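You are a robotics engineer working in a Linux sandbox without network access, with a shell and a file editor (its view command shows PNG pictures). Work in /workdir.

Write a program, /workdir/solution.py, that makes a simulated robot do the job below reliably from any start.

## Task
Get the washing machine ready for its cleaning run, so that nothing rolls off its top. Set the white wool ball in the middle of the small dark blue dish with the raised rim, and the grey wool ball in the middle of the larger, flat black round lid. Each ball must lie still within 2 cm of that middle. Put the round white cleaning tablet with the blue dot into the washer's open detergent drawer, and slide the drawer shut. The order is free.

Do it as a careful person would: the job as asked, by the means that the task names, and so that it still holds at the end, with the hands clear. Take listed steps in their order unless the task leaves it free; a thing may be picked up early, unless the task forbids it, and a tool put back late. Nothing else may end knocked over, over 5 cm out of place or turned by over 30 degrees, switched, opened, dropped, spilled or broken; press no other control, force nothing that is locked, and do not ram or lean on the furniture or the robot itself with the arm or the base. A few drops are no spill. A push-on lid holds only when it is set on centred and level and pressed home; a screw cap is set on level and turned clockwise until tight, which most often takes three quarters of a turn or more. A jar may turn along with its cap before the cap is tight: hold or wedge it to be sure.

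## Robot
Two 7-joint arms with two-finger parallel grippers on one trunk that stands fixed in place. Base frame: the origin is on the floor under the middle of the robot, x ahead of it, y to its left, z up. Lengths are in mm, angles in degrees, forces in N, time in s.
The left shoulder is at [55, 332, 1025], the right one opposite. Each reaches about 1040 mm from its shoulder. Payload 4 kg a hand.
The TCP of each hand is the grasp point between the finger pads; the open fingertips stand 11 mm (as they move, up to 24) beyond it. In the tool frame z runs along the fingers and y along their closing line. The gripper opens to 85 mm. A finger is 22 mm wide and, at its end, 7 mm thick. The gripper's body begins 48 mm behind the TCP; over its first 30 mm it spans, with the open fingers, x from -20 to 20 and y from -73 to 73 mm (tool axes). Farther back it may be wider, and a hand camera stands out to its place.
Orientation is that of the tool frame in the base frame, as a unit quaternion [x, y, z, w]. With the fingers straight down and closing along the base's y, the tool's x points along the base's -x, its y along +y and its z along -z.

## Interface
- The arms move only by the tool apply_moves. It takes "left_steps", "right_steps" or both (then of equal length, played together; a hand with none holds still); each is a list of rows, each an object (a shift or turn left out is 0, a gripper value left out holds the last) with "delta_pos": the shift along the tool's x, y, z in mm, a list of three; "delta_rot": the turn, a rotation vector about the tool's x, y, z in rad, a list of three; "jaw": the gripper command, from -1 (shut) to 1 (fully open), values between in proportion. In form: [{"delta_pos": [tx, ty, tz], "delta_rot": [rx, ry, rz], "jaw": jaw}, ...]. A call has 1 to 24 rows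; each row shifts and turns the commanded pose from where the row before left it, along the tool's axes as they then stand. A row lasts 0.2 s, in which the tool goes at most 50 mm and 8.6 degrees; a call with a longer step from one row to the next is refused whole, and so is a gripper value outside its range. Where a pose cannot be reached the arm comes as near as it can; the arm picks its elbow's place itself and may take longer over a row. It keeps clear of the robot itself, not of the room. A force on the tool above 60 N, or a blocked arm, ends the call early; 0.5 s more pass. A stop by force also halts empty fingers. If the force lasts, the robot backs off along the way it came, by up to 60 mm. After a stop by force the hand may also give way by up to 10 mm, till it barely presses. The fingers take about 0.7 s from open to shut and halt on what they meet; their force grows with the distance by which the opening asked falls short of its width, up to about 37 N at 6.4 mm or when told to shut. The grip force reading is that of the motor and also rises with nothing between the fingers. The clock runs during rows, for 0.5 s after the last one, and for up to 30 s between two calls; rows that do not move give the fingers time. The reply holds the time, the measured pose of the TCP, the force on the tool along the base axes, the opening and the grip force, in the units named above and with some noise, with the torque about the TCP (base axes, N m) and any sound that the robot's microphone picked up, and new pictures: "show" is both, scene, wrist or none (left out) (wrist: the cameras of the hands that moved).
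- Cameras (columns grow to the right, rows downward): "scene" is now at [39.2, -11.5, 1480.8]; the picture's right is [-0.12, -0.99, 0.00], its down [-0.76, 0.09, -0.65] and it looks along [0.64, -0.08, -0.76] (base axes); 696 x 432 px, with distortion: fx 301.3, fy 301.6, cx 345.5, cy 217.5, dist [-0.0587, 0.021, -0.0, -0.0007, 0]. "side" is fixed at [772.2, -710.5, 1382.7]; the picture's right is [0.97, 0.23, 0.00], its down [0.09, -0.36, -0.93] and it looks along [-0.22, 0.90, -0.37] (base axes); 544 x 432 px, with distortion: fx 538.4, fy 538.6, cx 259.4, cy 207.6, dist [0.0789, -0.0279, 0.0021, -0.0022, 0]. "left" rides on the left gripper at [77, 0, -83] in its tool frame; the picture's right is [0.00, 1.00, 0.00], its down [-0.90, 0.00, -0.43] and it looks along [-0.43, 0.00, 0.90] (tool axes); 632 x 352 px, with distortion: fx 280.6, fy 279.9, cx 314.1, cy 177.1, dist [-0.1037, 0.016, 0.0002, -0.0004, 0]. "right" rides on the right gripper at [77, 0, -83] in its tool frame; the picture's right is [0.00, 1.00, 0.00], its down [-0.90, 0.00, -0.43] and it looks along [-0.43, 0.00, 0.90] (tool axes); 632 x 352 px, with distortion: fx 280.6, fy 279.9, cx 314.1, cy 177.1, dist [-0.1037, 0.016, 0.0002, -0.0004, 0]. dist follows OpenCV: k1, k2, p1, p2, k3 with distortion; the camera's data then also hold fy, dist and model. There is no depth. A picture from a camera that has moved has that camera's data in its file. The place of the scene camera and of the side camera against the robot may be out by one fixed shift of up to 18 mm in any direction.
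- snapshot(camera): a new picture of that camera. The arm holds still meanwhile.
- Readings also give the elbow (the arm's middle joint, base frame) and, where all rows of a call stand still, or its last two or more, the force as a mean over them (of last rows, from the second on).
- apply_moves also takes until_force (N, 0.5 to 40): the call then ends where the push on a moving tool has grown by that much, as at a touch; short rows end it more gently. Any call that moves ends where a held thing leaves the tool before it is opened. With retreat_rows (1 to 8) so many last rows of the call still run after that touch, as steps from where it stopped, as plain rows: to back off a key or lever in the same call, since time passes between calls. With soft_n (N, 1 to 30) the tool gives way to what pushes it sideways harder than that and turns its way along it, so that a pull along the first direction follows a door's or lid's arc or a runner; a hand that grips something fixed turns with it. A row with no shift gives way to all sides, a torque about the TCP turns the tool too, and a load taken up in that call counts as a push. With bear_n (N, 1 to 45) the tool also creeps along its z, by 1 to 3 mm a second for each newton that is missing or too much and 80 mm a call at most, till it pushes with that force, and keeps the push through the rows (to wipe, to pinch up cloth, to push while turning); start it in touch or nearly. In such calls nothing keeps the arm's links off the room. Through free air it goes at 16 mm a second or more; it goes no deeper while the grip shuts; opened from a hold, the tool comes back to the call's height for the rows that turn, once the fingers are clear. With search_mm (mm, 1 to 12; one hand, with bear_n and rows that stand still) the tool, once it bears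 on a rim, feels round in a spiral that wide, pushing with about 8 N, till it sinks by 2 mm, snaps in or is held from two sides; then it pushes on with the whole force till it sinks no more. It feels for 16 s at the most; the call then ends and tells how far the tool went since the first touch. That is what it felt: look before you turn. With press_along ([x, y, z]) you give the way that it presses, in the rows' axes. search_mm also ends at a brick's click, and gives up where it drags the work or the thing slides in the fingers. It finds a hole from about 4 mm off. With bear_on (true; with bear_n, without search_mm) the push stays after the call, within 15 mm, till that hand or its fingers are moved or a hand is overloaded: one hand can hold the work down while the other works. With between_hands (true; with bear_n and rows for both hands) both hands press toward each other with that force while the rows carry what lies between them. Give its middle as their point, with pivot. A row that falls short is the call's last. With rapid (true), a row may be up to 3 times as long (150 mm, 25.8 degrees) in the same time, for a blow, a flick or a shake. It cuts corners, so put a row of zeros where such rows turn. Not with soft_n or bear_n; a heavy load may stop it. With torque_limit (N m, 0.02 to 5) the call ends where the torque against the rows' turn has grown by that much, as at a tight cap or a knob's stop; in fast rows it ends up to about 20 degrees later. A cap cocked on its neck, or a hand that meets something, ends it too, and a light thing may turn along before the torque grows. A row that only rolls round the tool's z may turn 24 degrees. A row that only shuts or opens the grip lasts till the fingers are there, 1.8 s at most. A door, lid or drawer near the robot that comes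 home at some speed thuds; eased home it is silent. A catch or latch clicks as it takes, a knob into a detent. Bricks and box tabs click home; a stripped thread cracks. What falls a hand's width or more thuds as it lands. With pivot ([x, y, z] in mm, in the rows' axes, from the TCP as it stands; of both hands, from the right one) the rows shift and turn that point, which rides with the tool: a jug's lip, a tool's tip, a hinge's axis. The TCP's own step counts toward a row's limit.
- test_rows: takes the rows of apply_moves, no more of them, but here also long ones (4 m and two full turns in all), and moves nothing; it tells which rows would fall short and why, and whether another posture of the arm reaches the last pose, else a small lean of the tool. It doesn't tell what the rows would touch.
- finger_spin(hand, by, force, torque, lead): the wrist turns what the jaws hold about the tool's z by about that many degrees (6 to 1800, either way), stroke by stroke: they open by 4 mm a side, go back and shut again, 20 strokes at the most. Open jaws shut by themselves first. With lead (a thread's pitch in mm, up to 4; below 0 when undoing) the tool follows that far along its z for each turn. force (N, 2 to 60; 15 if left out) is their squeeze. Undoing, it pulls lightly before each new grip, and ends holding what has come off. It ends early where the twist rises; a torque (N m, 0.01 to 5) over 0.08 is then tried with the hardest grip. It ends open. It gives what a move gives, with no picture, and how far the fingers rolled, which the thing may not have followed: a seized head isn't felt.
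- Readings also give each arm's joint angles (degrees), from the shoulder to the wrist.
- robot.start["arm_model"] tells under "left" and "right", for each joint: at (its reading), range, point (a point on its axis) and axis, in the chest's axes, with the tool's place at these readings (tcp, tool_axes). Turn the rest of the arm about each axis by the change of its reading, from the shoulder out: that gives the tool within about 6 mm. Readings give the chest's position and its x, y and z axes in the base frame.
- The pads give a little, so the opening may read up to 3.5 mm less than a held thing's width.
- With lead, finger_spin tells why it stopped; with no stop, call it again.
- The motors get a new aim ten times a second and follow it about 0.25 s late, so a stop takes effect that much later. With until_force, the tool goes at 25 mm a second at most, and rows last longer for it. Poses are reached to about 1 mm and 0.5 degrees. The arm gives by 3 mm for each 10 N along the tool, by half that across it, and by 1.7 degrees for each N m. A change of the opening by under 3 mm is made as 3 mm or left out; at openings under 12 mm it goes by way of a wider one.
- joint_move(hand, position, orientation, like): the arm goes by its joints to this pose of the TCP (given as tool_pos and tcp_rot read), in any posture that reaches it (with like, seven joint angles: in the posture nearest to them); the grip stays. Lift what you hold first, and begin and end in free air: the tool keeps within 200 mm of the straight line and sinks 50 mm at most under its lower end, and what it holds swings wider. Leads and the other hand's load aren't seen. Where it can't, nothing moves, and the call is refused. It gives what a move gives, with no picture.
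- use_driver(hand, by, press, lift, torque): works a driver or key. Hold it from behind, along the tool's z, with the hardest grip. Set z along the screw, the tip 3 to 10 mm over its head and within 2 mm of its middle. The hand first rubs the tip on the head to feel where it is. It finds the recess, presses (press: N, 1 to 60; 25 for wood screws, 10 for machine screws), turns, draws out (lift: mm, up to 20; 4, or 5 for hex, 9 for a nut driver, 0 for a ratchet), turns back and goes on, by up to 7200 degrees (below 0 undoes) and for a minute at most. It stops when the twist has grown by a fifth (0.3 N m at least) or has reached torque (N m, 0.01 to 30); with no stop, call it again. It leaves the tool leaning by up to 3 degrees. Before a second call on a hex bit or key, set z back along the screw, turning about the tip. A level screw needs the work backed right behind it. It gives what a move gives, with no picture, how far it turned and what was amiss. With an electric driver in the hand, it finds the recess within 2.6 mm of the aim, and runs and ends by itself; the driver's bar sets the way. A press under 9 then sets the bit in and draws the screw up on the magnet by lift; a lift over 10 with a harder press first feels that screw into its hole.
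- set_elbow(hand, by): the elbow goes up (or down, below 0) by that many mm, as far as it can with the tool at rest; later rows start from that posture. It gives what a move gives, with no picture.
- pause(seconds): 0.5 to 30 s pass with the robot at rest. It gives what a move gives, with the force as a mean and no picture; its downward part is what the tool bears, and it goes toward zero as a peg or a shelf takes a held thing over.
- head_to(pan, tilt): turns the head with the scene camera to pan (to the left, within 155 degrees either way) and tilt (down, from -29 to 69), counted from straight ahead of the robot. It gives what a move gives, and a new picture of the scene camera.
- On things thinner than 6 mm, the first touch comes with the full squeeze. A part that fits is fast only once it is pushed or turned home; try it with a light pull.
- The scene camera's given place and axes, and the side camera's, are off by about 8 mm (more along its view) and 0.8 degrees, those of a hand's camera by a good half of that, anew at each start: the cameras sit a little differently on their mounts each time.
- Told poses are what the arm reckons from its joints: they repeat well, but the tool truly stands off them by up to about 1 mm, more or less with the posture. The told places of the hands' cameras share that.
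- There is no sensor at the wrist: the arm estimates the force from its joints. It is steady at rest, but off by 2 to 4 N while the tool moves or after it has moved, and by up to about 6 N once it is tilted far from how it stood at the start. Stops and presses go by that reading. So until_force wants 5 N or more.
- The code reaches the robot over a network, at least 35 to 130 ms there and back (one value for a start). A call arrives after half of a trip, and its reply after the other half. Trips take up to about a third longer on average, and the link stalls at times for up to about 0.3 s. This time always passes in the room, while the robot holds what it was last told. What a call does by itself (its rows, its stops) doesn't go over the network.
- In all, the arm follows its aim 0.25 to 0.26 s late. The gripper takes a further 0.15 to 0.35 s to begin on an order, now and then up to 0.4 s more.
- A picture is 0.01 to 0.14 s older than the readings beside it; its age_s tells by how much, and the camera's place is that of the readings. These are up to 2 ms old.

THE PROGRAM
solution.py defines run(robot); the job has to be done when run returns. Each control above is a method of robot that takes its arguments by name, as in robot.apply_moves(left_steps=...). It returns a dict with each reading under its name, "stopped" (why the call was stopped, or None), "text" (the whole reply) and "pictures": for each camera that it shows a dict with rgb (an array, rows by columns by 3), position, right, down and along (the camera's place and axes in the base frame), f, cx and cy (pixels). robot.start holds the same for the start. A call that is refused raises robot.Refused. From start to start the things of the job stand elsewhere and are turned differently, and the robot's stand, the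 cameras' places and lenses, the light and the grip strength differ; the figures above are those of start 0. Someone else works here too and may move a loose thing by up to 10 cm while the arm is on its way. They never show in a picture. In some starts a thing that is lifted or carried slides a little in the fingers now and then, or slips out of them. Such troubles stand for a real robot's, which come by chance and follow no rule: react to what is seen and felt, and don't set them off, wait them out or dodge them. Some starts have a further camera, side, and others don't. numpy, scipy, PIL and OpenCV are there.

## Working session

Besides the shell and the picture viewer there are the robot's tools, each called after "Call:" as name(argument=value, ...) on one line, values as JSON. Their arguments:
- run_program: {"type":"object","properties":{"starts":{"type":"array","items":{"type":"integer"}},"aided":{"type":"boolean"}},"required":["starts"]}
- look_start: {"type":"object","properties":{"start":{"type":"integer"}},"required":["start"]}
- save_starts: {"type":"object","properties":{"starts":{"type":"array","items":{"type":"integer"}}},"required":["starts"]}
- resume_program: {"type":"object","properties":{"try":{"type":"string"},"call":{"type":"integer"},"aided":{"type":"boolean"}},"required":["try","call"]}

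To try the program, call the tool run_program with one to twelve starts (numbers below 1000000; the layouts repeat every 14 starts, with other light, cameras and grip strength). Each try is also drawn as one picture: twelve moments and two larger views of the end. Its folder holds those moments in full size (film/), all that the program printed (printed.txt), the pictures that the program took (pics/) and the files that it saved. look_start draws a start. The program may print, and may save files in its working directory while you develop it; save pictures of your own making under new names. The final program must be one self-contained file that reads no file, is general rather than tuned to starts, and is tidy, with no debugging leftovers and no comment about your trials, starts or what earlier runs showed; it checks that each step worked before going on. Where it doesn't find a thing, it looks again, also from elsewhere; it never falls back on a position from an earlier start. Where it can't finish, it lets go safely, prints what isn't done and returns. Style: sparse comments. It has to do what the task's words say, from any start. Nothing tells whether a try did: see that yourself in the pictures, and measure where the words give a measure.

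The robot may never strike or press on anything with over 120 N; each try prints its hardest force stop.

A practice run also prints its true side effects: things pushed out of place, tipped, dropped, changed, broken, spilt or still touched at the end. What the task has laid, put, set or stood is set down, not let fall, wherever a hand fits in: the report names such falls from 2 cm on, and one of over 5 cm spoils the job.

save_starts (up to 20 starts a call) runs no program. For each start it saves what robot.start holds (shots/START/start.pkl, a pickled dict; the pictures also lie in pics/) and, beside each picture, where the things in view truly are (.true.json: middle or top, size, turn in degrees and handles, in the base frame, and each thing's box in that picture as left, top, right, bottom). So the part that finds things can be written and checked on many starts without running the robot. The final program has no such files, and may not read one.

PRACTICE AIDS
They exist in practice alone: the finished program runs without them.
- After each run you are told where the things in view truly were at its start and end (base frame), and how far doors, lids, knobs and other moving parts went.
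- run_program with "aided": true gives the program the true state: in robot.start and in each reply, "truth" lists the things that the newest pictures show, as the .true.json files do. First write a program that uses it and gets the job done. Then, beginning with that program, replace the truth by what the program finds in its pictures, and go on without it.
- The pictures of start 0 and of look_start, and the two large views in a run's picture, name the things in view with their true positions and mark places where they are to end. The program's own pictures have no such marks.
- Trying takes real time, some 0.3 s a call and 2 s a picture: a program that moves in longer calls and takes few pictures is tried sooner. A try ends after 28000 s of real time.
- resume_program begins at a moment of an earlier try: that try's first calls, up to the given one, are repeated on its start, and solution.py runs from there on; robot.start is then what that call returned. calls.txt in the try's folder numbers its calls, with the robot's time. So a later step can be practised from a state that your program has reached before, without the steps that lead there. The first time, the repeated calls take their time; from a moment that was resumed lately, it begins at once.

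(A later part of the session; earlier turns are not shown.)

Call:
run_program(starts=[70,71,72,73,74,75,76,77,78,79,80,81], aided=false)

```text
start 70: the program ran to its end; ended at 187 s after 104 calls; force stops 0; side effects: none; picture: runs/029_start70/film.png
truly, at the start (base frame, mm): dryer ball middle [829.0, 166.0, 1003.0], turned 116.0 degrees; soap coaster middle [548.0, -26.0, 979.0], turned 173.0 degrees; dryer ball middle [729.0, 246.0, 1003.0], turned -171.0 degrees; black lid middle [562.0, 257.0, 976.0], turned 132.0 degrees; washer cleaning tablet middle [523.0, -276.0, 979.0], turned -6.0 degrees; detergent drawer top [470.0, 227.0, 868.0], turned 0.0 degrees; detergent drawer middle [395.0, 227.0, 894.0], slid to 125.0 (shut 0.0, open 170.0); wash program dial middle [441.0, -7.0, 911.0], turned to 50.0 degrees (shut 0.0, open 200.0); washer power button middle [439.0, -167.0, 881.0], slid to -0.0 (shut 0.0, open 4.0); stain spray trigger middle [701.0, -100.0, 1150.0], turned to -0.0 degrees (shut 0.0, open 20.0); washer start button middle [439.0, -232.0, 881.0], slid to -0.0 (shut 0.0, open 4.0); stain spray middle [690.0, -130.0, 1083.0], turned -110.0 degrees; white pressing cloth middle [736.0, -252.0, 995.0], its own corners [[705.0, -411.0, 937.0], [802.0, -261.0, 970.0], [815.0, -106.0, 971.0], [594.0, -184.0, 971.0]], 51% lying open
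truly, at the end (base frame, mm): dryer ball middle [546.0, -26.0, 1007.0], turned 92.0 degrees; soap coaster middle [548.0, -26.0, 979.0], turned 173.0 degrees; dryer ball middle [560.0, 258.0, 1015.0], turned -172.0 degrees; black lid middle [562.0, 257.0, 976.0], turned 132.0 degrees; washer cleaning tablet middle [533.0, 231.0, 876.0], turned 47.0 degrees; detergent drawer middle [520.0, 227.0, 894.0], slid to 0.0 (shut 0.0, open 170.0)
truly, parts that move: detergent drawer slides from 0 (shut) to 170 (open) mm: 125 at the start, -0 to 125 on the way, 0 at the end; wash program dial turns from 0 (shut) to 200 (open) degrees: 50 at the start, 50 to 50 on the way, 50 at the end; washer power button slides from 0 (shut) to 4 (open) mm: -0 at the start, -0 to -0 on the way, -0 at the end; stain spray trigger turns from 0 (shut) to 20 (open) degrees: -0 at the start, -0 to -0 on the way, -0 at the end; washer start button slides from 0 (shut) to 4 (open) mm: -0 at the start, -0 to -0 on the way, -0 at the end; washer door turns from 0 (shut) to 125 (open) degrees: 4.5 at the start, 4.5 to 4.5 on the way, 4.5 at the end; washer hot valve turns from 0 (shut) to 90 (open) degrees: 90 at the start, 90 to 90 on the way, 90 at the end; washer cold valve turns from 0 (shut) to 90 (open) degrees: 90 at the start, 90 to 90 on the way, 90 at the end
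The washer is ready.

start 71: the program ran to its end; ended at 255 s after 147 calls; force stops 0; side effects: none; picture: runs/029_start71/film.png
truly, at the start (base frame, mm): dryer ball middle [907.0, -40.0, 1003.0], turned 89.0 degrees; soap coaster middle [589.0, -39.0, 979.0], turned -56.0 degrees; dryer ball middle [851.0, 219.0, 1003.0], turned -80.0 degrees; black lid middle [663.0, 185.0, 976.0], turned 74.0 degrees; washer cleaning tablet middle [586.0, -332.0, 979.0], turned -83.0 degrees; detergent drawer top [520.0, 177.0, 868.0], turned 0.0 degrees; detergent drawer middle [445.0, 177.0, 894.0], slid to 125.0 (shut 0.0, open 170.0); wash program dial middle [491.0, -57.0, 911.0], turned to 50.0 degrees (shut 0.0, open 200.0); washer power button middle [489.0, -217.0, 881.0], slid to -0.0 (shut 0.0, open 4.0); washer start button middle [489.0, -282.0, 881.0], slid to -0.0 (shut 0.0, open 4.0); stain spray trigger middle [751.0, -150.0, 1150.0], turned to -0.0 degrees (shut 0.0, open 20.0); stain spray middle [740.0, -180.0, 1083.0], turned -110.0 degrees
truly, at the end (base frame, mm): dryer ball middle [591.0, -38.0, 1007.0], turned 83.0 degrees; soap coaster middle [589.0, -39.0, 979.0], turned -56.0 degrees; dryer ball middle [662.0, 187.0, 1015.0], turned -90.0 degrees; black lid middle [663.0, 185.0, 976.0], turned 75.0 degrees; washer cleaning tablet middle [582.0, 176.0, 876.0], turned 24.0 degrees; detergent drawer middle [570.0, 177.0, 894.0], slid to 0.0 (shut 0.0, open 170.0); washer start button middle [489.0, -282.0, 881.0], slid to -0.0 (shut 0.0, open 4.0)
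truly, parts that move: detergent drawer slides from 0 (shut) to 170 (open) mm: 125 at the start, -0 to 125 on the way, 0 at the end; wash program dial turns from 0 (shut) to 200 (open) degrees: 50 at the start, 50 to 50 on the way, 50 at the end; washer power button slides from 0 (shut) to 4 (open) mm: -0 at the start, -0 to -0 on the way, -0 at the end; washer start button slides from 0 (shut) to 4 (open) mm: -0 at the start, -0 to -0 on the way, -0 at the end; stain spray trigger turns from 0 (shut) to 20 (open) degrees: -0 at the start, -0 to -0 on the way, -0 at the end; washer hot valve turns from 0 (shut) to 90 (open) degrees: 90 at the start, 90 to 90 on the way, 90 at the end; washer cold valve turns from 0 (shut) to 90 (open) degrees: 90 at the start, 90 to 90 on the way, 90 at the end; washer door turns from 0 (shut) to 125 (open) degrees: 4.5 at the start, 4.5 to 4.5 on the way, 4.5 at the end
Setback: the right arm was stopped: stopped in row 1 (right hand): the held thing left the tool; the commanded pose is now the measured one
The washer is ready.

start 72: the program ran to its end; ended at 193 s after 105 calls; force stops 0; side effects: none; picture: runs/029_start72/film.png
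truly, at the start (base frame, mm): dryer ball middle [937.0, -27.0, 1003.0], turned -119.0 degrees; soap coaster middle [542.0, -2.0, 979.0], turned 84.0 degrees; dryer ball middle [961.0, 195.0, 1003.0], turned 33.0 degrees; black lid middle [555.0, 235.0, 976.0], turned 1.0 degrees; washer cleaning tablet middle [537.0, -207.0, 979.0], turned 121.0 degrees; detergent drawer top [470.0, 227.0, 868.0], turned 0.0 degrees; detergent drawer middle [395.0, 227.0, 894.0], slid to 125.0 (shut 0.0, open 170.0); wash program dial middle [441.0, -7.0, 911.0], turned to 50.0 degrees (shut 0.0, open 200.0); stain spray trigger middle [701.0, -100.0, 1150.0], turned to -0.0 degrees (shut 0.0, open 20.0); washer power button middle [439.0, -167.0, 881.0], slid to -0.0 (shut 0.0, open 4.0); stain spray middle [690.0, -130.0, 1083.0], turned -110.0 degrees; washer start button middle [439.0, -232.0, 881.0], slid to -0.0 (shut 0.0, open 4.0)
truly, at the end (base frame, mm): dryer ball middle [546.0, -1.0, 1007.0], turned -129.0 degrees; soap coaster middle [543.0, -1.0, 979.0], turned 84.0 degrees; dryer ball middle [557.0, 236.0, 1015.0], turned 36.0 degrees; black lid middle [555.0, 235.0, 976.0], turned 1.0 degrees; washer cleaning tablet middle [531.0, 229.0, 876.0], turned 166.0 degrees; detergent drawer middle [520.0, 227.0, 894.0], slid to 0.0 (shut 0.0, open 170.0)
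truly, parts that move: detergent drawer slides from 0 (shut) to 170 (open) mm: 125 at the start, -0 to 125 on the way, 0 at the end; wash program dial turns from 0 (shut) to 200 (open) degrees: 50 at the start, 50 to 50 on the way, 50 at the end; stain spray trigger turns from 0 (shut) to 20 (open) degrees: -0 at the start, -0 to -0 on the way, -0 at the end; washer power button slides from 0 (shut) to 4 (open) mm: -0 at the start, -0 to -0 on the way, -0 at the end; washer start button slides from 0 (shut) to 4 (open) mm: -0 at the start, -0 to -0 on the way, -0 at the end; washer door turns from 0 (shut) to 125 (open) degrees: 4.5 at the start, 4.5 to 4.5 on the way, 4.5 at the end; washer hot valve turns from 0 (shut) to 90 (open) degrees: 90 at the start, 90 to 90 on the way, 90 at the end; washer cold valve turns from 0 (shut) to 90 (open) degrees: 90 at the start, 90 to 90 on the way, 90 at the end
The washer is ready.

start 73: the program ran to its end; ended at 192 s after 104 calls; force stops 0; side effects: none; picture: runs/029_start73/film.png
truly, at the start (base frame, mm): dryer ball middle [803.0, -101.0, 1003.0], turned -45.0 degrees; soap coaster middle [560.0, -34.0, 979.0], turned 4.0 degrees; dryer ball middle [779.0, 229.0, 1003.0], turned -130.0 degrees; black lid middle [626.0, 199.0, 976.0], turned -175.0 degrees; washer cleaning tablet middle [556.0, -167.0, 979.0], turned -73.0 degrees; detergent drawer top [470.0, 177.0, 868.0], turned 0.0 degrees; detergent drawer middle [395.0, 177.0, 894.0], slid to 125.0 (shut 0.0, open 170.0); wash program dial middle [441.0, -57.0, 911.0], turned to 50.0 degrees (shut 0.0, open 200.0); stain spray trigger middle [701.0, -150.0, 1150.0], turned to -0.0 degrees (shut 0.0, open 20.0); washer power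 button middle [439.0, -217.0, 881.0], slid to -0.0 (shut 0.0, open 4.0); stain spray middle [690.0, -180.0, 1083.0], turned -110.0 degrees; washer start button middle [439.0, -282.0, 881.0], slid to -0.0 (shut 0.0, open 4.0)
truly, at the end (base frame, mm): dryer ball middle [563.0, -32.0, 1007.0], turned -16.0 degrees; soap coaster middle [559.0, -33.0, 979.0], turned 4.0 degrees; dryer ball middle [618.0, 203.0, 1015.0], turned -139.0 degrees; black lid middle [626.0, 204.0, 976.0], turned -175.0 degrees; washer cleaning tablet middle [532.0, 178.0, 876.0], turned -27.0 degrees; detergent drawer middle [520.0, 177.0, 894.0], slid to 0.0 (shut 0.0, open 170.0); washer start button middle [439.0, -282.0, 881.0], slid to -0.0 (shut 0.0, open 4.0)
truly, parts that move: detergent drawer slides from 0 (shut) to 170 (open) mm: 125 at the start, -0 to 125 on the way, 0 at the end; wash program dial turns from 0 (shut) to 200 (open) degrees: 50 at the start, 50 to 50 on the way, 50 at the end; stain spray trigger turns from 0 (shut) to 20 (open) degrees: -0 at the start, -0 to -0 on the way, -0 at the end; washer power button slides from 0 (shut) to 4 (open) mm: -0 at the start, -0 to -0 on the way, -0 at the end; washer start button slides from 0 (shut) to 4 (open) mm: -0 at the start, -0 to -0 on the way, -0 at the end; washer door turns from 0 (shut) to 125 (open) degrees: 4.5 at the start, 4.5 to 4.5 on the way, 4.5 at the end; washer hot valve turns from 0 (shut) to 90 (open) degrees: 90 at the start, 90 to 90 on the way, 90 at the end; washer cold valve turns from 0 (shut) to 90 (open) degrees: 90 at the start, 90 to 90 on the way, 90 at the end
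The washer is ready.

start 74: the program ran to its end; ended at 209 s after 106 calls; force stops 0; side effects: none; picture: runs/029_start74/film.png
truly, at the start (base frame, mm): dryer ball middle [892.0, -153.0, 1003.0], turned 80.0 degrees; soap coaster middle [520.0, -77.0, 979.0], turned -169.0 degrees; dryer ball middle [813.0, 120.0, 1003.0], turned -78.0 degrees; black lid middle [557.0, 217.0, 976.0], turned -75.0 degrees; washer cleaning tablet middle [543.0, -344.0, 979.0], turned -150.0 degrees; detergent drawer top [470.0, 177.0, 868.0], turned 0.0 degrees; detergent drawer middle [395.0, 177.0, 894.0], slid to 125.0 (shut 0.0, open 170.0); wash program dial middle [441.0, -57.0, 911.0], turned to 50.0 degrees (shut 0.0, open 200.0); washer power button middle [439.0, -217.0, 881.0], slid to -0.0 (shut 0.0, open 4.0); stain spray trigger middle [701.0, -150.0, 1150.0], turned to -0.0 degrees (shut 0.0, open 20.0); washer start button middle [439.0, -282.0, 881.0], slid to -0.0 (shut 0.0, open 4.0); stain spray middle [690.0, -180.0, 1083.0], turned -110.0 degrees
truly, at the end (base frame, mm): dryer ball middle [522.0, -79.0, 1007.0], turned 136.0 degrees; soap coaster middle [520.0, -78.0, 979.0], turned -169.0 degrees; dryer ball middle [557.0, 219.0, 1015.0], turned -75.0 degrees; black lid middle [557.0, 217.0, 976.0], turned -75.0 degrees; washer cleaning tablet middle [532.0, 177.0, 876.0], turned -88.0 degrees; detergent drawer middle [520.0, 177.0, 894.0], slid to 0.0 (shut 0.0, open 170.0); washer start button middle [439.0, -282.0, 881.0], slid to -0.0 (shut 0.0, open 4.0)
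truly, parts that move: detergent drawer slides from 0 (shut) to 170 (open) mm: 125 at the start, -0 to 125 on the way, 0 at the end; wash program dial turns from 0 (shut) to 200 (open) degrees: 50 at the start, 50 to 50 on the way, 50 at the end; washer power button slides from 0 (shut) to 4 (open) mm: -0 at the start, -0 to -0 on the way, -0 at the end; stain spray trigger turns from 0 (shut) to 20 (open) degrees: -0 at the start, -0 to -0 on the way, -0 at the end; washer start button slides from 0 (shut) to 4 (open) mm: -0 at the start, -0 to -0 on the way, -0 at the end; washer door turns from 0 (shut) to 125 (open) degrees: 4.5 at the start, 4.5 to 4.5 on the way, 4.5 at the end; washer hot valve turns from 0 (shut) to 90 (open) degrees: 90 at the start, 90 to 90 on the way, 90 at the end; washer cold valve turns from 0 (shut) to 90 (open) degrees: 90 at the start, 90 to 90 on the way, 90 at the end
The washer is ready.

start 75: the program ran to its end; ended at 194 s after 104 calls; force stops 0; side effects: none; picture: runs/029_start75/film.png
truly, at the start (base frame, mm): dryer ball middle [959.0, -5.0, 1003.0], turned -90.0 degrees; soap coaster middle [578.0, -68.0, 979.0], turned 2.0 degrees; dryer ball middle [790.0, 238.0, 1003.0], turned 165.0 degrees; black lid middle [615.0, 178.0, 976.0], turned -160.0 degrees; washer cleaning tablet middle [594.0, -351.0, 979.0], turned -85.0 degrees; detergent drawer top [520.0, 177.0, 868.0], turned 0.0 degrees; detergent drawer middle [445.0, 177.0, 894.0], slid to 125.0 (shut 0.0, open 170.0); wash program dial middle [491.0, -57.0, 911.0], turned to 50.0 degrees (shut 0.0, open 200.0); washer power button middle [489.0, -217.0, 881.0], slid to -0.0 (shut 0.0, open 4.0); washer start button middle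 [489.0, -282.0, 881.0], slid to -0.0 (shut 0.0, open 4.0); stain spray middle [740.0, -180.0, 1083.0], turned -110.0 degrees
truly, at the end (base frame, mm): dryer ball middle [581.0, -68.0, 1007.0], turned -118.0 degrees; soap coaster middle [578.0, -68.0, 979.0], turned 2.0 degrees; dryer ball middle [614.0, 180.0, 1015.0], turned 133.0 degrees; black lid middle [615.0, 178.0, 976.0], turned -160.0 degrees; washer cleaning tablet middle [582.0, 180.0, 876.0], turned -22.0 degrees; detergent drawer middle [570.0, 177.0, 894.0], slid to -0.0 (shut 0.0, open 170.0); washer start button middle [489.0, -282.0, 881.0], slid to -0.0 (shut 0.0, open 4.0)
truly, parts that move: detergent drawer slides from 0 (shut) to 170 (open) mm: 125 at the start, -0 to 125 on the way, -0 at the end; wash program dial turns from 0 (shut) to 200 (open) degrees: 50 at the start, 50 to 50 on the way, 50 at the end; washer power button slides from 0 (shut) to 4 (open) mm: -0 at the start, -0 to -0 on the way, -0 at the end; washer start button slides from 0 (shut) to 4 (open) mm: -0 at the start, -0 to -0 on the way, -0 at the end; stain spray trigger turns from 0 (shut) to 20 (open) degrees: -0 at the start, -0 to -0 on the way, -0 at the end; washer door turns from 0 (shut) to 125 (open) degrees: 4.5 at the start, 4.5 to 4.5 on the way, 4.5 at the end; washer hot valve turns from 0 (shut) to 90 (open) degrees: 90 at the start, 90 to 90 on the way, 90 at the end; washer cold valve turns from 0 (shut) to 90 (open) degrees: 90 at the start, 90 to 90 on the way, 90 at the end
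The washer is ready.

start 76: the program ran to its end; ended at 177 s after 101 calls; force stops 0; side effects: none; picture: runs/029_start76/film.png
truly, at the start (base frame, mm): dryer ball middle [867.0, 171.0, 1003.0], turned -86.0 degrees; soap coaster middle [579.0, -1.0, 979.0], turned 101.0 degrees; dryer ball middle [802.0, 282.0, 1003.0], turned -115.0 degrees; black lid middle [610.0, 259.0, 976.0], turned 112.0 degrees; washer cleaning tablet middle [609.0, -293.0, 979.0], turned -65.0 degrees; detergent drawer top [520.0, 227.0, 868.0], turned 0.0 degrees; detergent drawer middle [445.0, 227.0, 894.0], slid to 125.0 (shut 0.0, open 170.0); wash program dial middle [491.0, -7.0, 911.0], turned to 50.0 degrees (shut 0.0, open 200.0); washer power button middle [489.0, -167.0, 881.0], slid to -0.0 (shut 0.0, open 4.0); washer start button middle [489.0, -232.0, 881.0], slid to -0.0 (shut 0.0, open 4.0); stain spray trigger middle [751.0, -100.0, 1150.0], turned to -0.0 degrees (shut 0.0, open 20.0); stain spray middle [740.0, -130.0, 1083.0], turned -110.0 degrees
truly, at the end (base frame, mm): dryer ball middle [581.0, 1.0, 1007.0], turned -107.0 degrees; soap coaster middle [579.0, -1.0, 979.0], turned 101.0 degrees; dryer ball middle [608.0, 261.0, 1015.0], turned -123.0 degrees; black lid middle [610.0, 259.0, 976.0], turned 112.0 degrees; washer cleaning tablet middle [581.0, 227.0, 876.0], turned -8.0 degrees; detergent drawer middle [570.0, 227.0, 894.0], slid to 0.0 (shut 0.0, open 170.0)
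truly, parts that move: detergent drawer slides from 0 (shut) to 170 (open) mm: 125 at the start, -0 to 125 on the way, 0 at the end; wash program dial turns from 0 (shut) to 200 (open) degrees: 50 at the start, 50 to 50 on the way, 50 at the end; washer power button slides from 0 (shut) to 4 (open) mm: -0 at the start, -0 to -0 on the way, -0 at the end; washer start button slides from 0 (shut) to 4 (open) mm: -0 at the start, -0 to -0 on the way, -0 at the end; stain spray trigger turns from 0 (shut) to 20 (open) degrees: -0 at the start, -0 to -0 on the way, -0 at the end; washer door turns from 0 (shut) to 125 (open) degrees: 4.5 at the start, 4.5 to 4.5 on the way, 4.5 at the end; washer hot valve turns from 0 (shut) to 90 (open) degrees: 90 at the start, 90 to 90 on the way, 90 at the end; washer cold valve turns from 0 (shut) to 90 (open) degrees: 90 at the start, 90 to 90 on the way, 90 at the end
The washer is ready.

start 77: the program ran to its end; ended at 194 s after 102 calls; force stops 0; side effects: none; picture: runs/029_start77/film.png
truly, at the start (base frame, mm): dryer ball middle [924.0, -170.0, 1003.0], turned -77.0 degrees; soap coaster middle [800.0, -30.0, 979.0], turned -114.0 degrees; dryer ball middle [797.0, 141.0, 1003.0], turned -98.0 degrees; black lid middle [539.0, 185.0, 976.0], turned -3.0 degrees; washer cleaning tablet middle [565.0, -62.0, 979.0], turned -42.0 degrees; detergent drawer top [470.0, 177.0, 868.0], turned 0.0 degrees; detergent drawer middle [395.0, 177.0, 894.0], slid to 125.0 (shut 0.0, open 170.0); washer start button middle [439.0, -282.0, 881.0], slid to -0.0 (shut 0.0, open 4.0)
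truly, at the end (base frame, mm): dryer ball middle [801.0, -29.0, 1007.0], turned -41.0 degrees; soap coaster middle [800.0, -30.0, 979.0], turned -114.0 degrees; dryer ball middle [534.0, 185.0, 1015.0], turned -100.0 degrees; black lid middle [537.0, 181.0, 976.0], turned -2.0 degrees; washer cleaning tablet middle [532.0, 177.0, 876.0], turned -10.0 degrees; detergent drawer middle [520.0, 177.0, 894.0], slid to 0.0 (shut 0.0, open 170.0); washer start button middle [439.0, -282.0, 881.0], slid to -0.0 (shut 0.0, open 4.0)
truly, parts that move: detergent drawer slides from 0 (shut) to 170 (open) mm: 125 at the start, -0 to 125 on the way, 0 at the end; washer start button slides from 0 (shut) to 4 (open) mm: -0 at the start, -0 to -0 on the way, -0 at the end; stain spray trigger turns from 0 (shut) to 20 (open) degrees: -0 at the start, -0 to -0 on the way, -0 at the end; wash program dial turns from 0 (shut) to 200 (open) degrees: 50 at the start, 50 to 50 on the way, 50 at the end; washer power button slides from 0 (shut) to 4 (open) mm: -0 at the start, -0 to -0 on the way, -0 at the end; washer door turns from 0 (shut) to 125 (open) degrees: 4.5 at the start, 4.5 to 4.5 on the way, 4.5 at the end; washer hot valve turns from 0 (shut) to 90 (open) degrees: 90 at the start, 90 to 90 on the way, 90 at the end; washer cold valve turns from 0 (shut) to 90 (open) degrees: 90 at the start, 90 to 90 on the way, 90 at the end
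The washer is ready.

start 78: the program ran to its end; ended at 189 s after 102 calls; force stops 0; side effects: none; picture: runs/029_start78/film.png
truly, at the start (base frame, mm): dryer ball middle [861.0, -34.0, 1003.0], turned 146.0 degrees; soap coaster middle [713.0, -45.0, 979.0], turned -1.0 degrees; dryer ball middle [778.0, 254.0, 1003.0], turned 92.0 degrees; black lid middle [618.0, 165.0, 976.0], turned -108.0 degrees; washer cleaning tablet middle [596.0, -317.0, 979.0], turned 66.0 degrees; detergent drawer top [520.0, 177.0, 868.0], turned 0.0 degrees; detergent drawer middle [445.0, 177.0, 894.0], slid to 125.0 (shut 0.0, open 170.0); wash program dial middle [491.0, -57.0, 911.0], turned to 50.0 degrees (shut 0.0, open 200.0); washer power button middle [489.0, -217.0, 881.0], slid to -0.0 (shut 0.0, open 4.0); stain spray middle [740.0, -180.0, 1083.0], turned -110.0 degrees; washer start button middle [489.0, -282.0, 881.0], slid to -0.0 (shut 0.0, open 4.0)
truly, at the end (base frame, mm): dryer ball middle [714.0, -44.0, 1007.0], turned 140.0 degrees; soap coaster middle [713.0, -45.0, 979.0], turned 0.0 degrees; dryer ball middle [619.0, 167.0, 1015.0], turned 37.0 degrees; black lid middle [618.0, 165.0, 976.0], turned -108.0 degrees; washer cleaning tablet middle [581.0, 178.0, 876.0], turned 124.0 degrees; detergent drawer middle [570.0, 177.0, 894.0], slid to 0.0 (shut 0.0, open 170.0); washer start button middle [489.0, -282.0, 881.0], slid to -0.0 (shut 0.0, open 4.0)
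truly, parts that move: detergent drawer slides from 0 (shut) to 170 (open) mm: 125 at the start, -0 to 125 on the way, 0 at the end; wash program dial turns from 0 (shut) to 200 (open) degrees: 50 at the start, 50 to 50 on the way, 50 at the end; washer power button slides from 0 (shut) to 4 (open) mm: -0 at the start, -0 to -0 on the way, -0 at the end; washer start button slides from 0 (shut) to 4 (open) mm: -0 at the start, -0 to -0 on the way, -0 at the end; stain spray trigger turns from 0 (shut) to 20 (open) degrees: -0 at the start, -0 to -0 on the way, -0 at the end; washer door turns from 0 (shut) to 125 (open) degrees: 4.5 at the start, 4.5 to 4.5 on the way, 4.5 at the end; washer hot valve turns from 0 (shut) to 90 (open) degrees: 90 at the start, 90 to 90 on the way, 90 at the end; washer cold valve turns from 0 (shut) to 90 (open) degrees: 90 at the start, 90 to 90 on the way, 90 at the end
The washer is ready.

start 79: the program ran to its end; ended at 176 s after 101 calls; force stops 0; side effects: none; picture: runs/029_start79/film.png
truly, at the start (base frame, mm): dryer ball middle [858.0, 135.0, 1003.0], turned 150.0 degrees; soap coaster middle [547.0, -28.0, 979.0], turned 173.0 degrees; dryer ball middle [783.0, 259.0, 1003.0], turned -135.0 degrees; black lid middle [578.0, 212.0, 976.0], turned 145.0 degrees; washer cleaning tablet middle [545.0, -212.0, 979.0], turned -109.0 degrees; detergent drawer top [470.0, 227.0, 868.0], turned 0.0 degrees; detergent drawer middle [395.0, 227.0, 894.0], slid to 125.0 (shut 0.0, open 170.0); wash program dial middle [441.0, -7.0, 911.0], turned to 50.0 degrees (shut 0.0, open 200.0); washer power button middle [439.0, -167.0, 881.0], slid to -0.0 (shut 0.0, open 4.0); stain spray trigger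 middle [701.0, -100.0, 1150.0], turned to -0.0 degrees (shut 0.0, open 20.0); stain spray middle [690.0, -130.0, 1083.0], turned -110.0 degrees; washer start button middle [439.0, -232.0, 881.0], slid to -0.0 (shut 0.0, open 4.0)
truly, at the end (base frame, mm): dryer ball middle [545.0, -27.0, 1007.0], turned 127.0 degrees; soap coaster middle [547.0, -26.0, 979.0], turned 173.0 degrees; dryer ball middle [576.0, 212.0, 1015.0], turned -142.0 degrees; black lid middle [578.0, 212.0, 976.0], turned 146.0 degrees; washer cleaning tablet middle [534.0, 228.0, 876.0], turned -62.0 degrees; detergent drawer middle [520.0, 227.0, 894.0], slid to -0.0 (shut 0.0, open 170.0)
truly, parts that move: detergent drawer slides from 0 (shut) to 170 (open) mm: 125 at the start, -0 to 125 on the way, -0 at the end; wash program dial turns from 0 (shut) to 200 (open) degrees: 50 at the start, 50 to 50 on the way, 50 at the end; washer power button slides from 0 (shut) to 4 (open) mm: -0 at the start, -0 to -0 on the way, -0 at the end; stain spray trigger turns from 0 (shut) to 20 (open) degrees: -0 at the start, -0 to -0 on the way, -0 at the end; washer start button slides from 0 (shut) to 4 (open) mm: -0 at the start, -0 to -0 on the way, -0 at the end; washer door turns from 0 (shut) to 125 (open) degrees: 4.5 at the start, 4.5 to 4.5 on the way, 4.5 at the end; washer hot valve turns from 0 (shut) to 90 (open) degrees: 90 at the start, 90 to 90 on the way, 90 at the end; washer cold valve turns from 0 (shut) to 90 (open) degrees: 90 at the start, 90 to 90 on the way, 90 at the end
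The washer is ready.

start 80: the program ran to its end; ended at 193 s after 103 calls; force stops 0; side effects: none; picture: runs/029_start80/film.png
truly, at the start (base frame, mm): dryer ball middle [911.0, -30.0, 1003.0], turned -68.0 degrees; soap coaster middle [616.0, -55.0, 979.0], turned -180.0 degrees; dryer ball middle [889.0, 120.0, 1003.0], turned -153.0 degrees; black lid middle [648.0, 142.0, 976.0], turned -150.0 degrees; washer cleaning tablet middle [569.0, -212.0, 979.0], turned 157.0 degrees; detergent drawer top [520.0, 127.0, 868.0], turned 0.0 degrees; detergent drawer middle [445.0, 127.0, 894.0], slid to 125.0 (shut 0.0, open 170.0); wash program dial middle [491.0, -107.0, 911.0], turned to 50.0 degrees (shut 0.0, open 200.0); washer power button middle [489.0, -267.0, 881.0], slid to -0.0 (shut 0.0, open 4.0); washer start button middle [489.0, -332.0, 881.0], slid to -0.0 (shut 0.0, open 4.0); stain spray trigger middle [751.0, -200.0, 1150.0], turned to -0.0 degrees (shut 0.0, open 20.0); stain spray middle [740.0, -230.0, 1083.0], turned -110.0 degrees
truly, at the end (base frame, mm): dryer ball middle [617.0, -54.0, 1007.0], turned -75.0 degrees; soap coaster middle [616.0, -55.0, 979.0], turned -180.0 degrees; dryer ball middle [651.0, 142.0, 1015.0], turned -154.0 degrees; black lid middle [649.0, 143.0, 976.0], turned -150.0 degrees; washer cleaning tablet middle [583.0, 128.0, 876.0], turned -154.0 degrees; detergent drawer middle [570.0, 127.0, 894.0], slid to 0.0 (shut 0.0, open 170.0); washer start button middle [489.0, -332.0, 881.0], slid to -0.0 (shut 0.0, open 4.0); washer power button middle [489.0, -267.0, 881.0], slid to -0.0 (shut 0.0, open 4.0)
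truly, parts that move: detergent drawer slides from 0 (shut) to 170 (open) mm: 125 at the start, -0 to 125 on the way, 0 at the end; wash program dial turns from 0 (shut) to 200 (open) degrees: 50 at the start, 50 to 50 on the way, 50 at the end; washer power button slides from 0 (shut) to 4 (open) mm: -0 at the start, -0 to -0 on the way, -0 at the end; washer start button slides from 0 (shut) to 4 (open) mm: -0 at the start, -0 to -0 on the way, -0 at the end; stain spray trigger turns from 0 (shut) to 20 (open) degrees: -0 at the start, -0 to -0 on the way, -0 at the end; washer door turns from 0 (shut) to 125 (open) degrees: 4.5 at the start, 4.5 to 4.5 on the way, 4.5 at the end; washer hot valve turns from 0 (shut) to 90 (open) degrees: 90 at the start, 90 to 90 on the way, 90 at the end; washer cold valve turns from 0 (shut) to 90 (open) degrees: 90 at the start, 90 to 90 on the way, 90 at the end
The washer is ready.

start 81: the program ran to its end; ended at 192 s after 104 calls; force stops 0; side effects: none; picture: runs/029_start81/film.png
truly, at the start (base frame, mm): dryer ball middle [974.0, -77.0, 1003.0], turned 83.0 degrees; soap coaster middle [806.0, -83.0, 979.0], turned 176.0 degrees; dryer ball middle [759.0, 187.0, 1003.0], turned -16.0 degrees; black lid middle [597.0, 158.0, 976.0], turned -130.0 degrees; washer cleaning tablet middle [536.0, -351.0, 979.0], turned -126.0 degrees; detergent drawer top [470.0, 177.0, 868.0], turned 0.0 degrees; detergent drawer middle [395.0, 177.0, 894.0], slid to 125.0 (shut 0.0, open 170.0); wash program dial middle [441.0, -57.0, 911.0], turned to 50.0 degrees (shut 0.0, open 200.0); washer power button middle [439.0, -217.0, 881.0], slid to -0.0 (shut 0.0, open 4.0); stain spray middle [690.0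, -180.0, 1083.0], turned -110.0 degrees; washer start button middle [439.0, -282.0, 881.0], slid to -0.0 (shut 0.0, open 4.0)
truly, at the end (base frame, mm): dryer ball middle [808.0, -83.0, 1007.0], turned 63.0 degrees; soap coaster middle [806.0, -83.0, 979.0], turned 176.0 degrees; dryer ball middle [596.0, 159.0, 1015.0], turned -21.0 degrees; black lid middle [597.0, 157.0, 976.0], turned -130.0 degrees; washer cleaning tablet middle [531.0, 175.0, 876.0], turned -62.0 degrees; detergent drawer middle [520.0, 177.0, 894.0], slid to -0.0 (shut 0.0, open 170.0); washer start button middle [439.0, -282.0, 881.0], slid to -0.0 (shut 0.0, open 4.0)
truly, parts that move: detergent drawer slides from 0 (shut) to 170 (open) mm: 125 at the start, -0 to 125 on the way, -0 at the end; wash program dial turns from 0 (shut) to 200 (open) degrees: 50 at the start, 50 to 50 on the way, 50 at the end; washer power button slides from 0 (shut) to 4 (open) mm: -0 at the start, -0 to -0 on the way, -0 at the end; washer start button slides from 0 (shut) to 4 (open) mm: -0 at the start, -0 to -0 on the way, -0 at the end; stain spray trigger turns from 0 (shut) to 20 (open) degrees: -0 at the start, -0 to -0 on the way, -0 at the end; washer door turns from 0 (shut) to 125 (open) degrees: 4.5 at the start, 4.5 to 4.5 on the way, 4.5 at the end; washer hot valve turns from 0 (shut) to 90 (open) degrees: 90 at the start, 90 to 90 on the way, 90 at the end; washer cold valve turns from 0 (shut) to 90 (open) degrees: 90 at the start, 90 to 90 on the way, 90 at the end
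The washer is ready.
```

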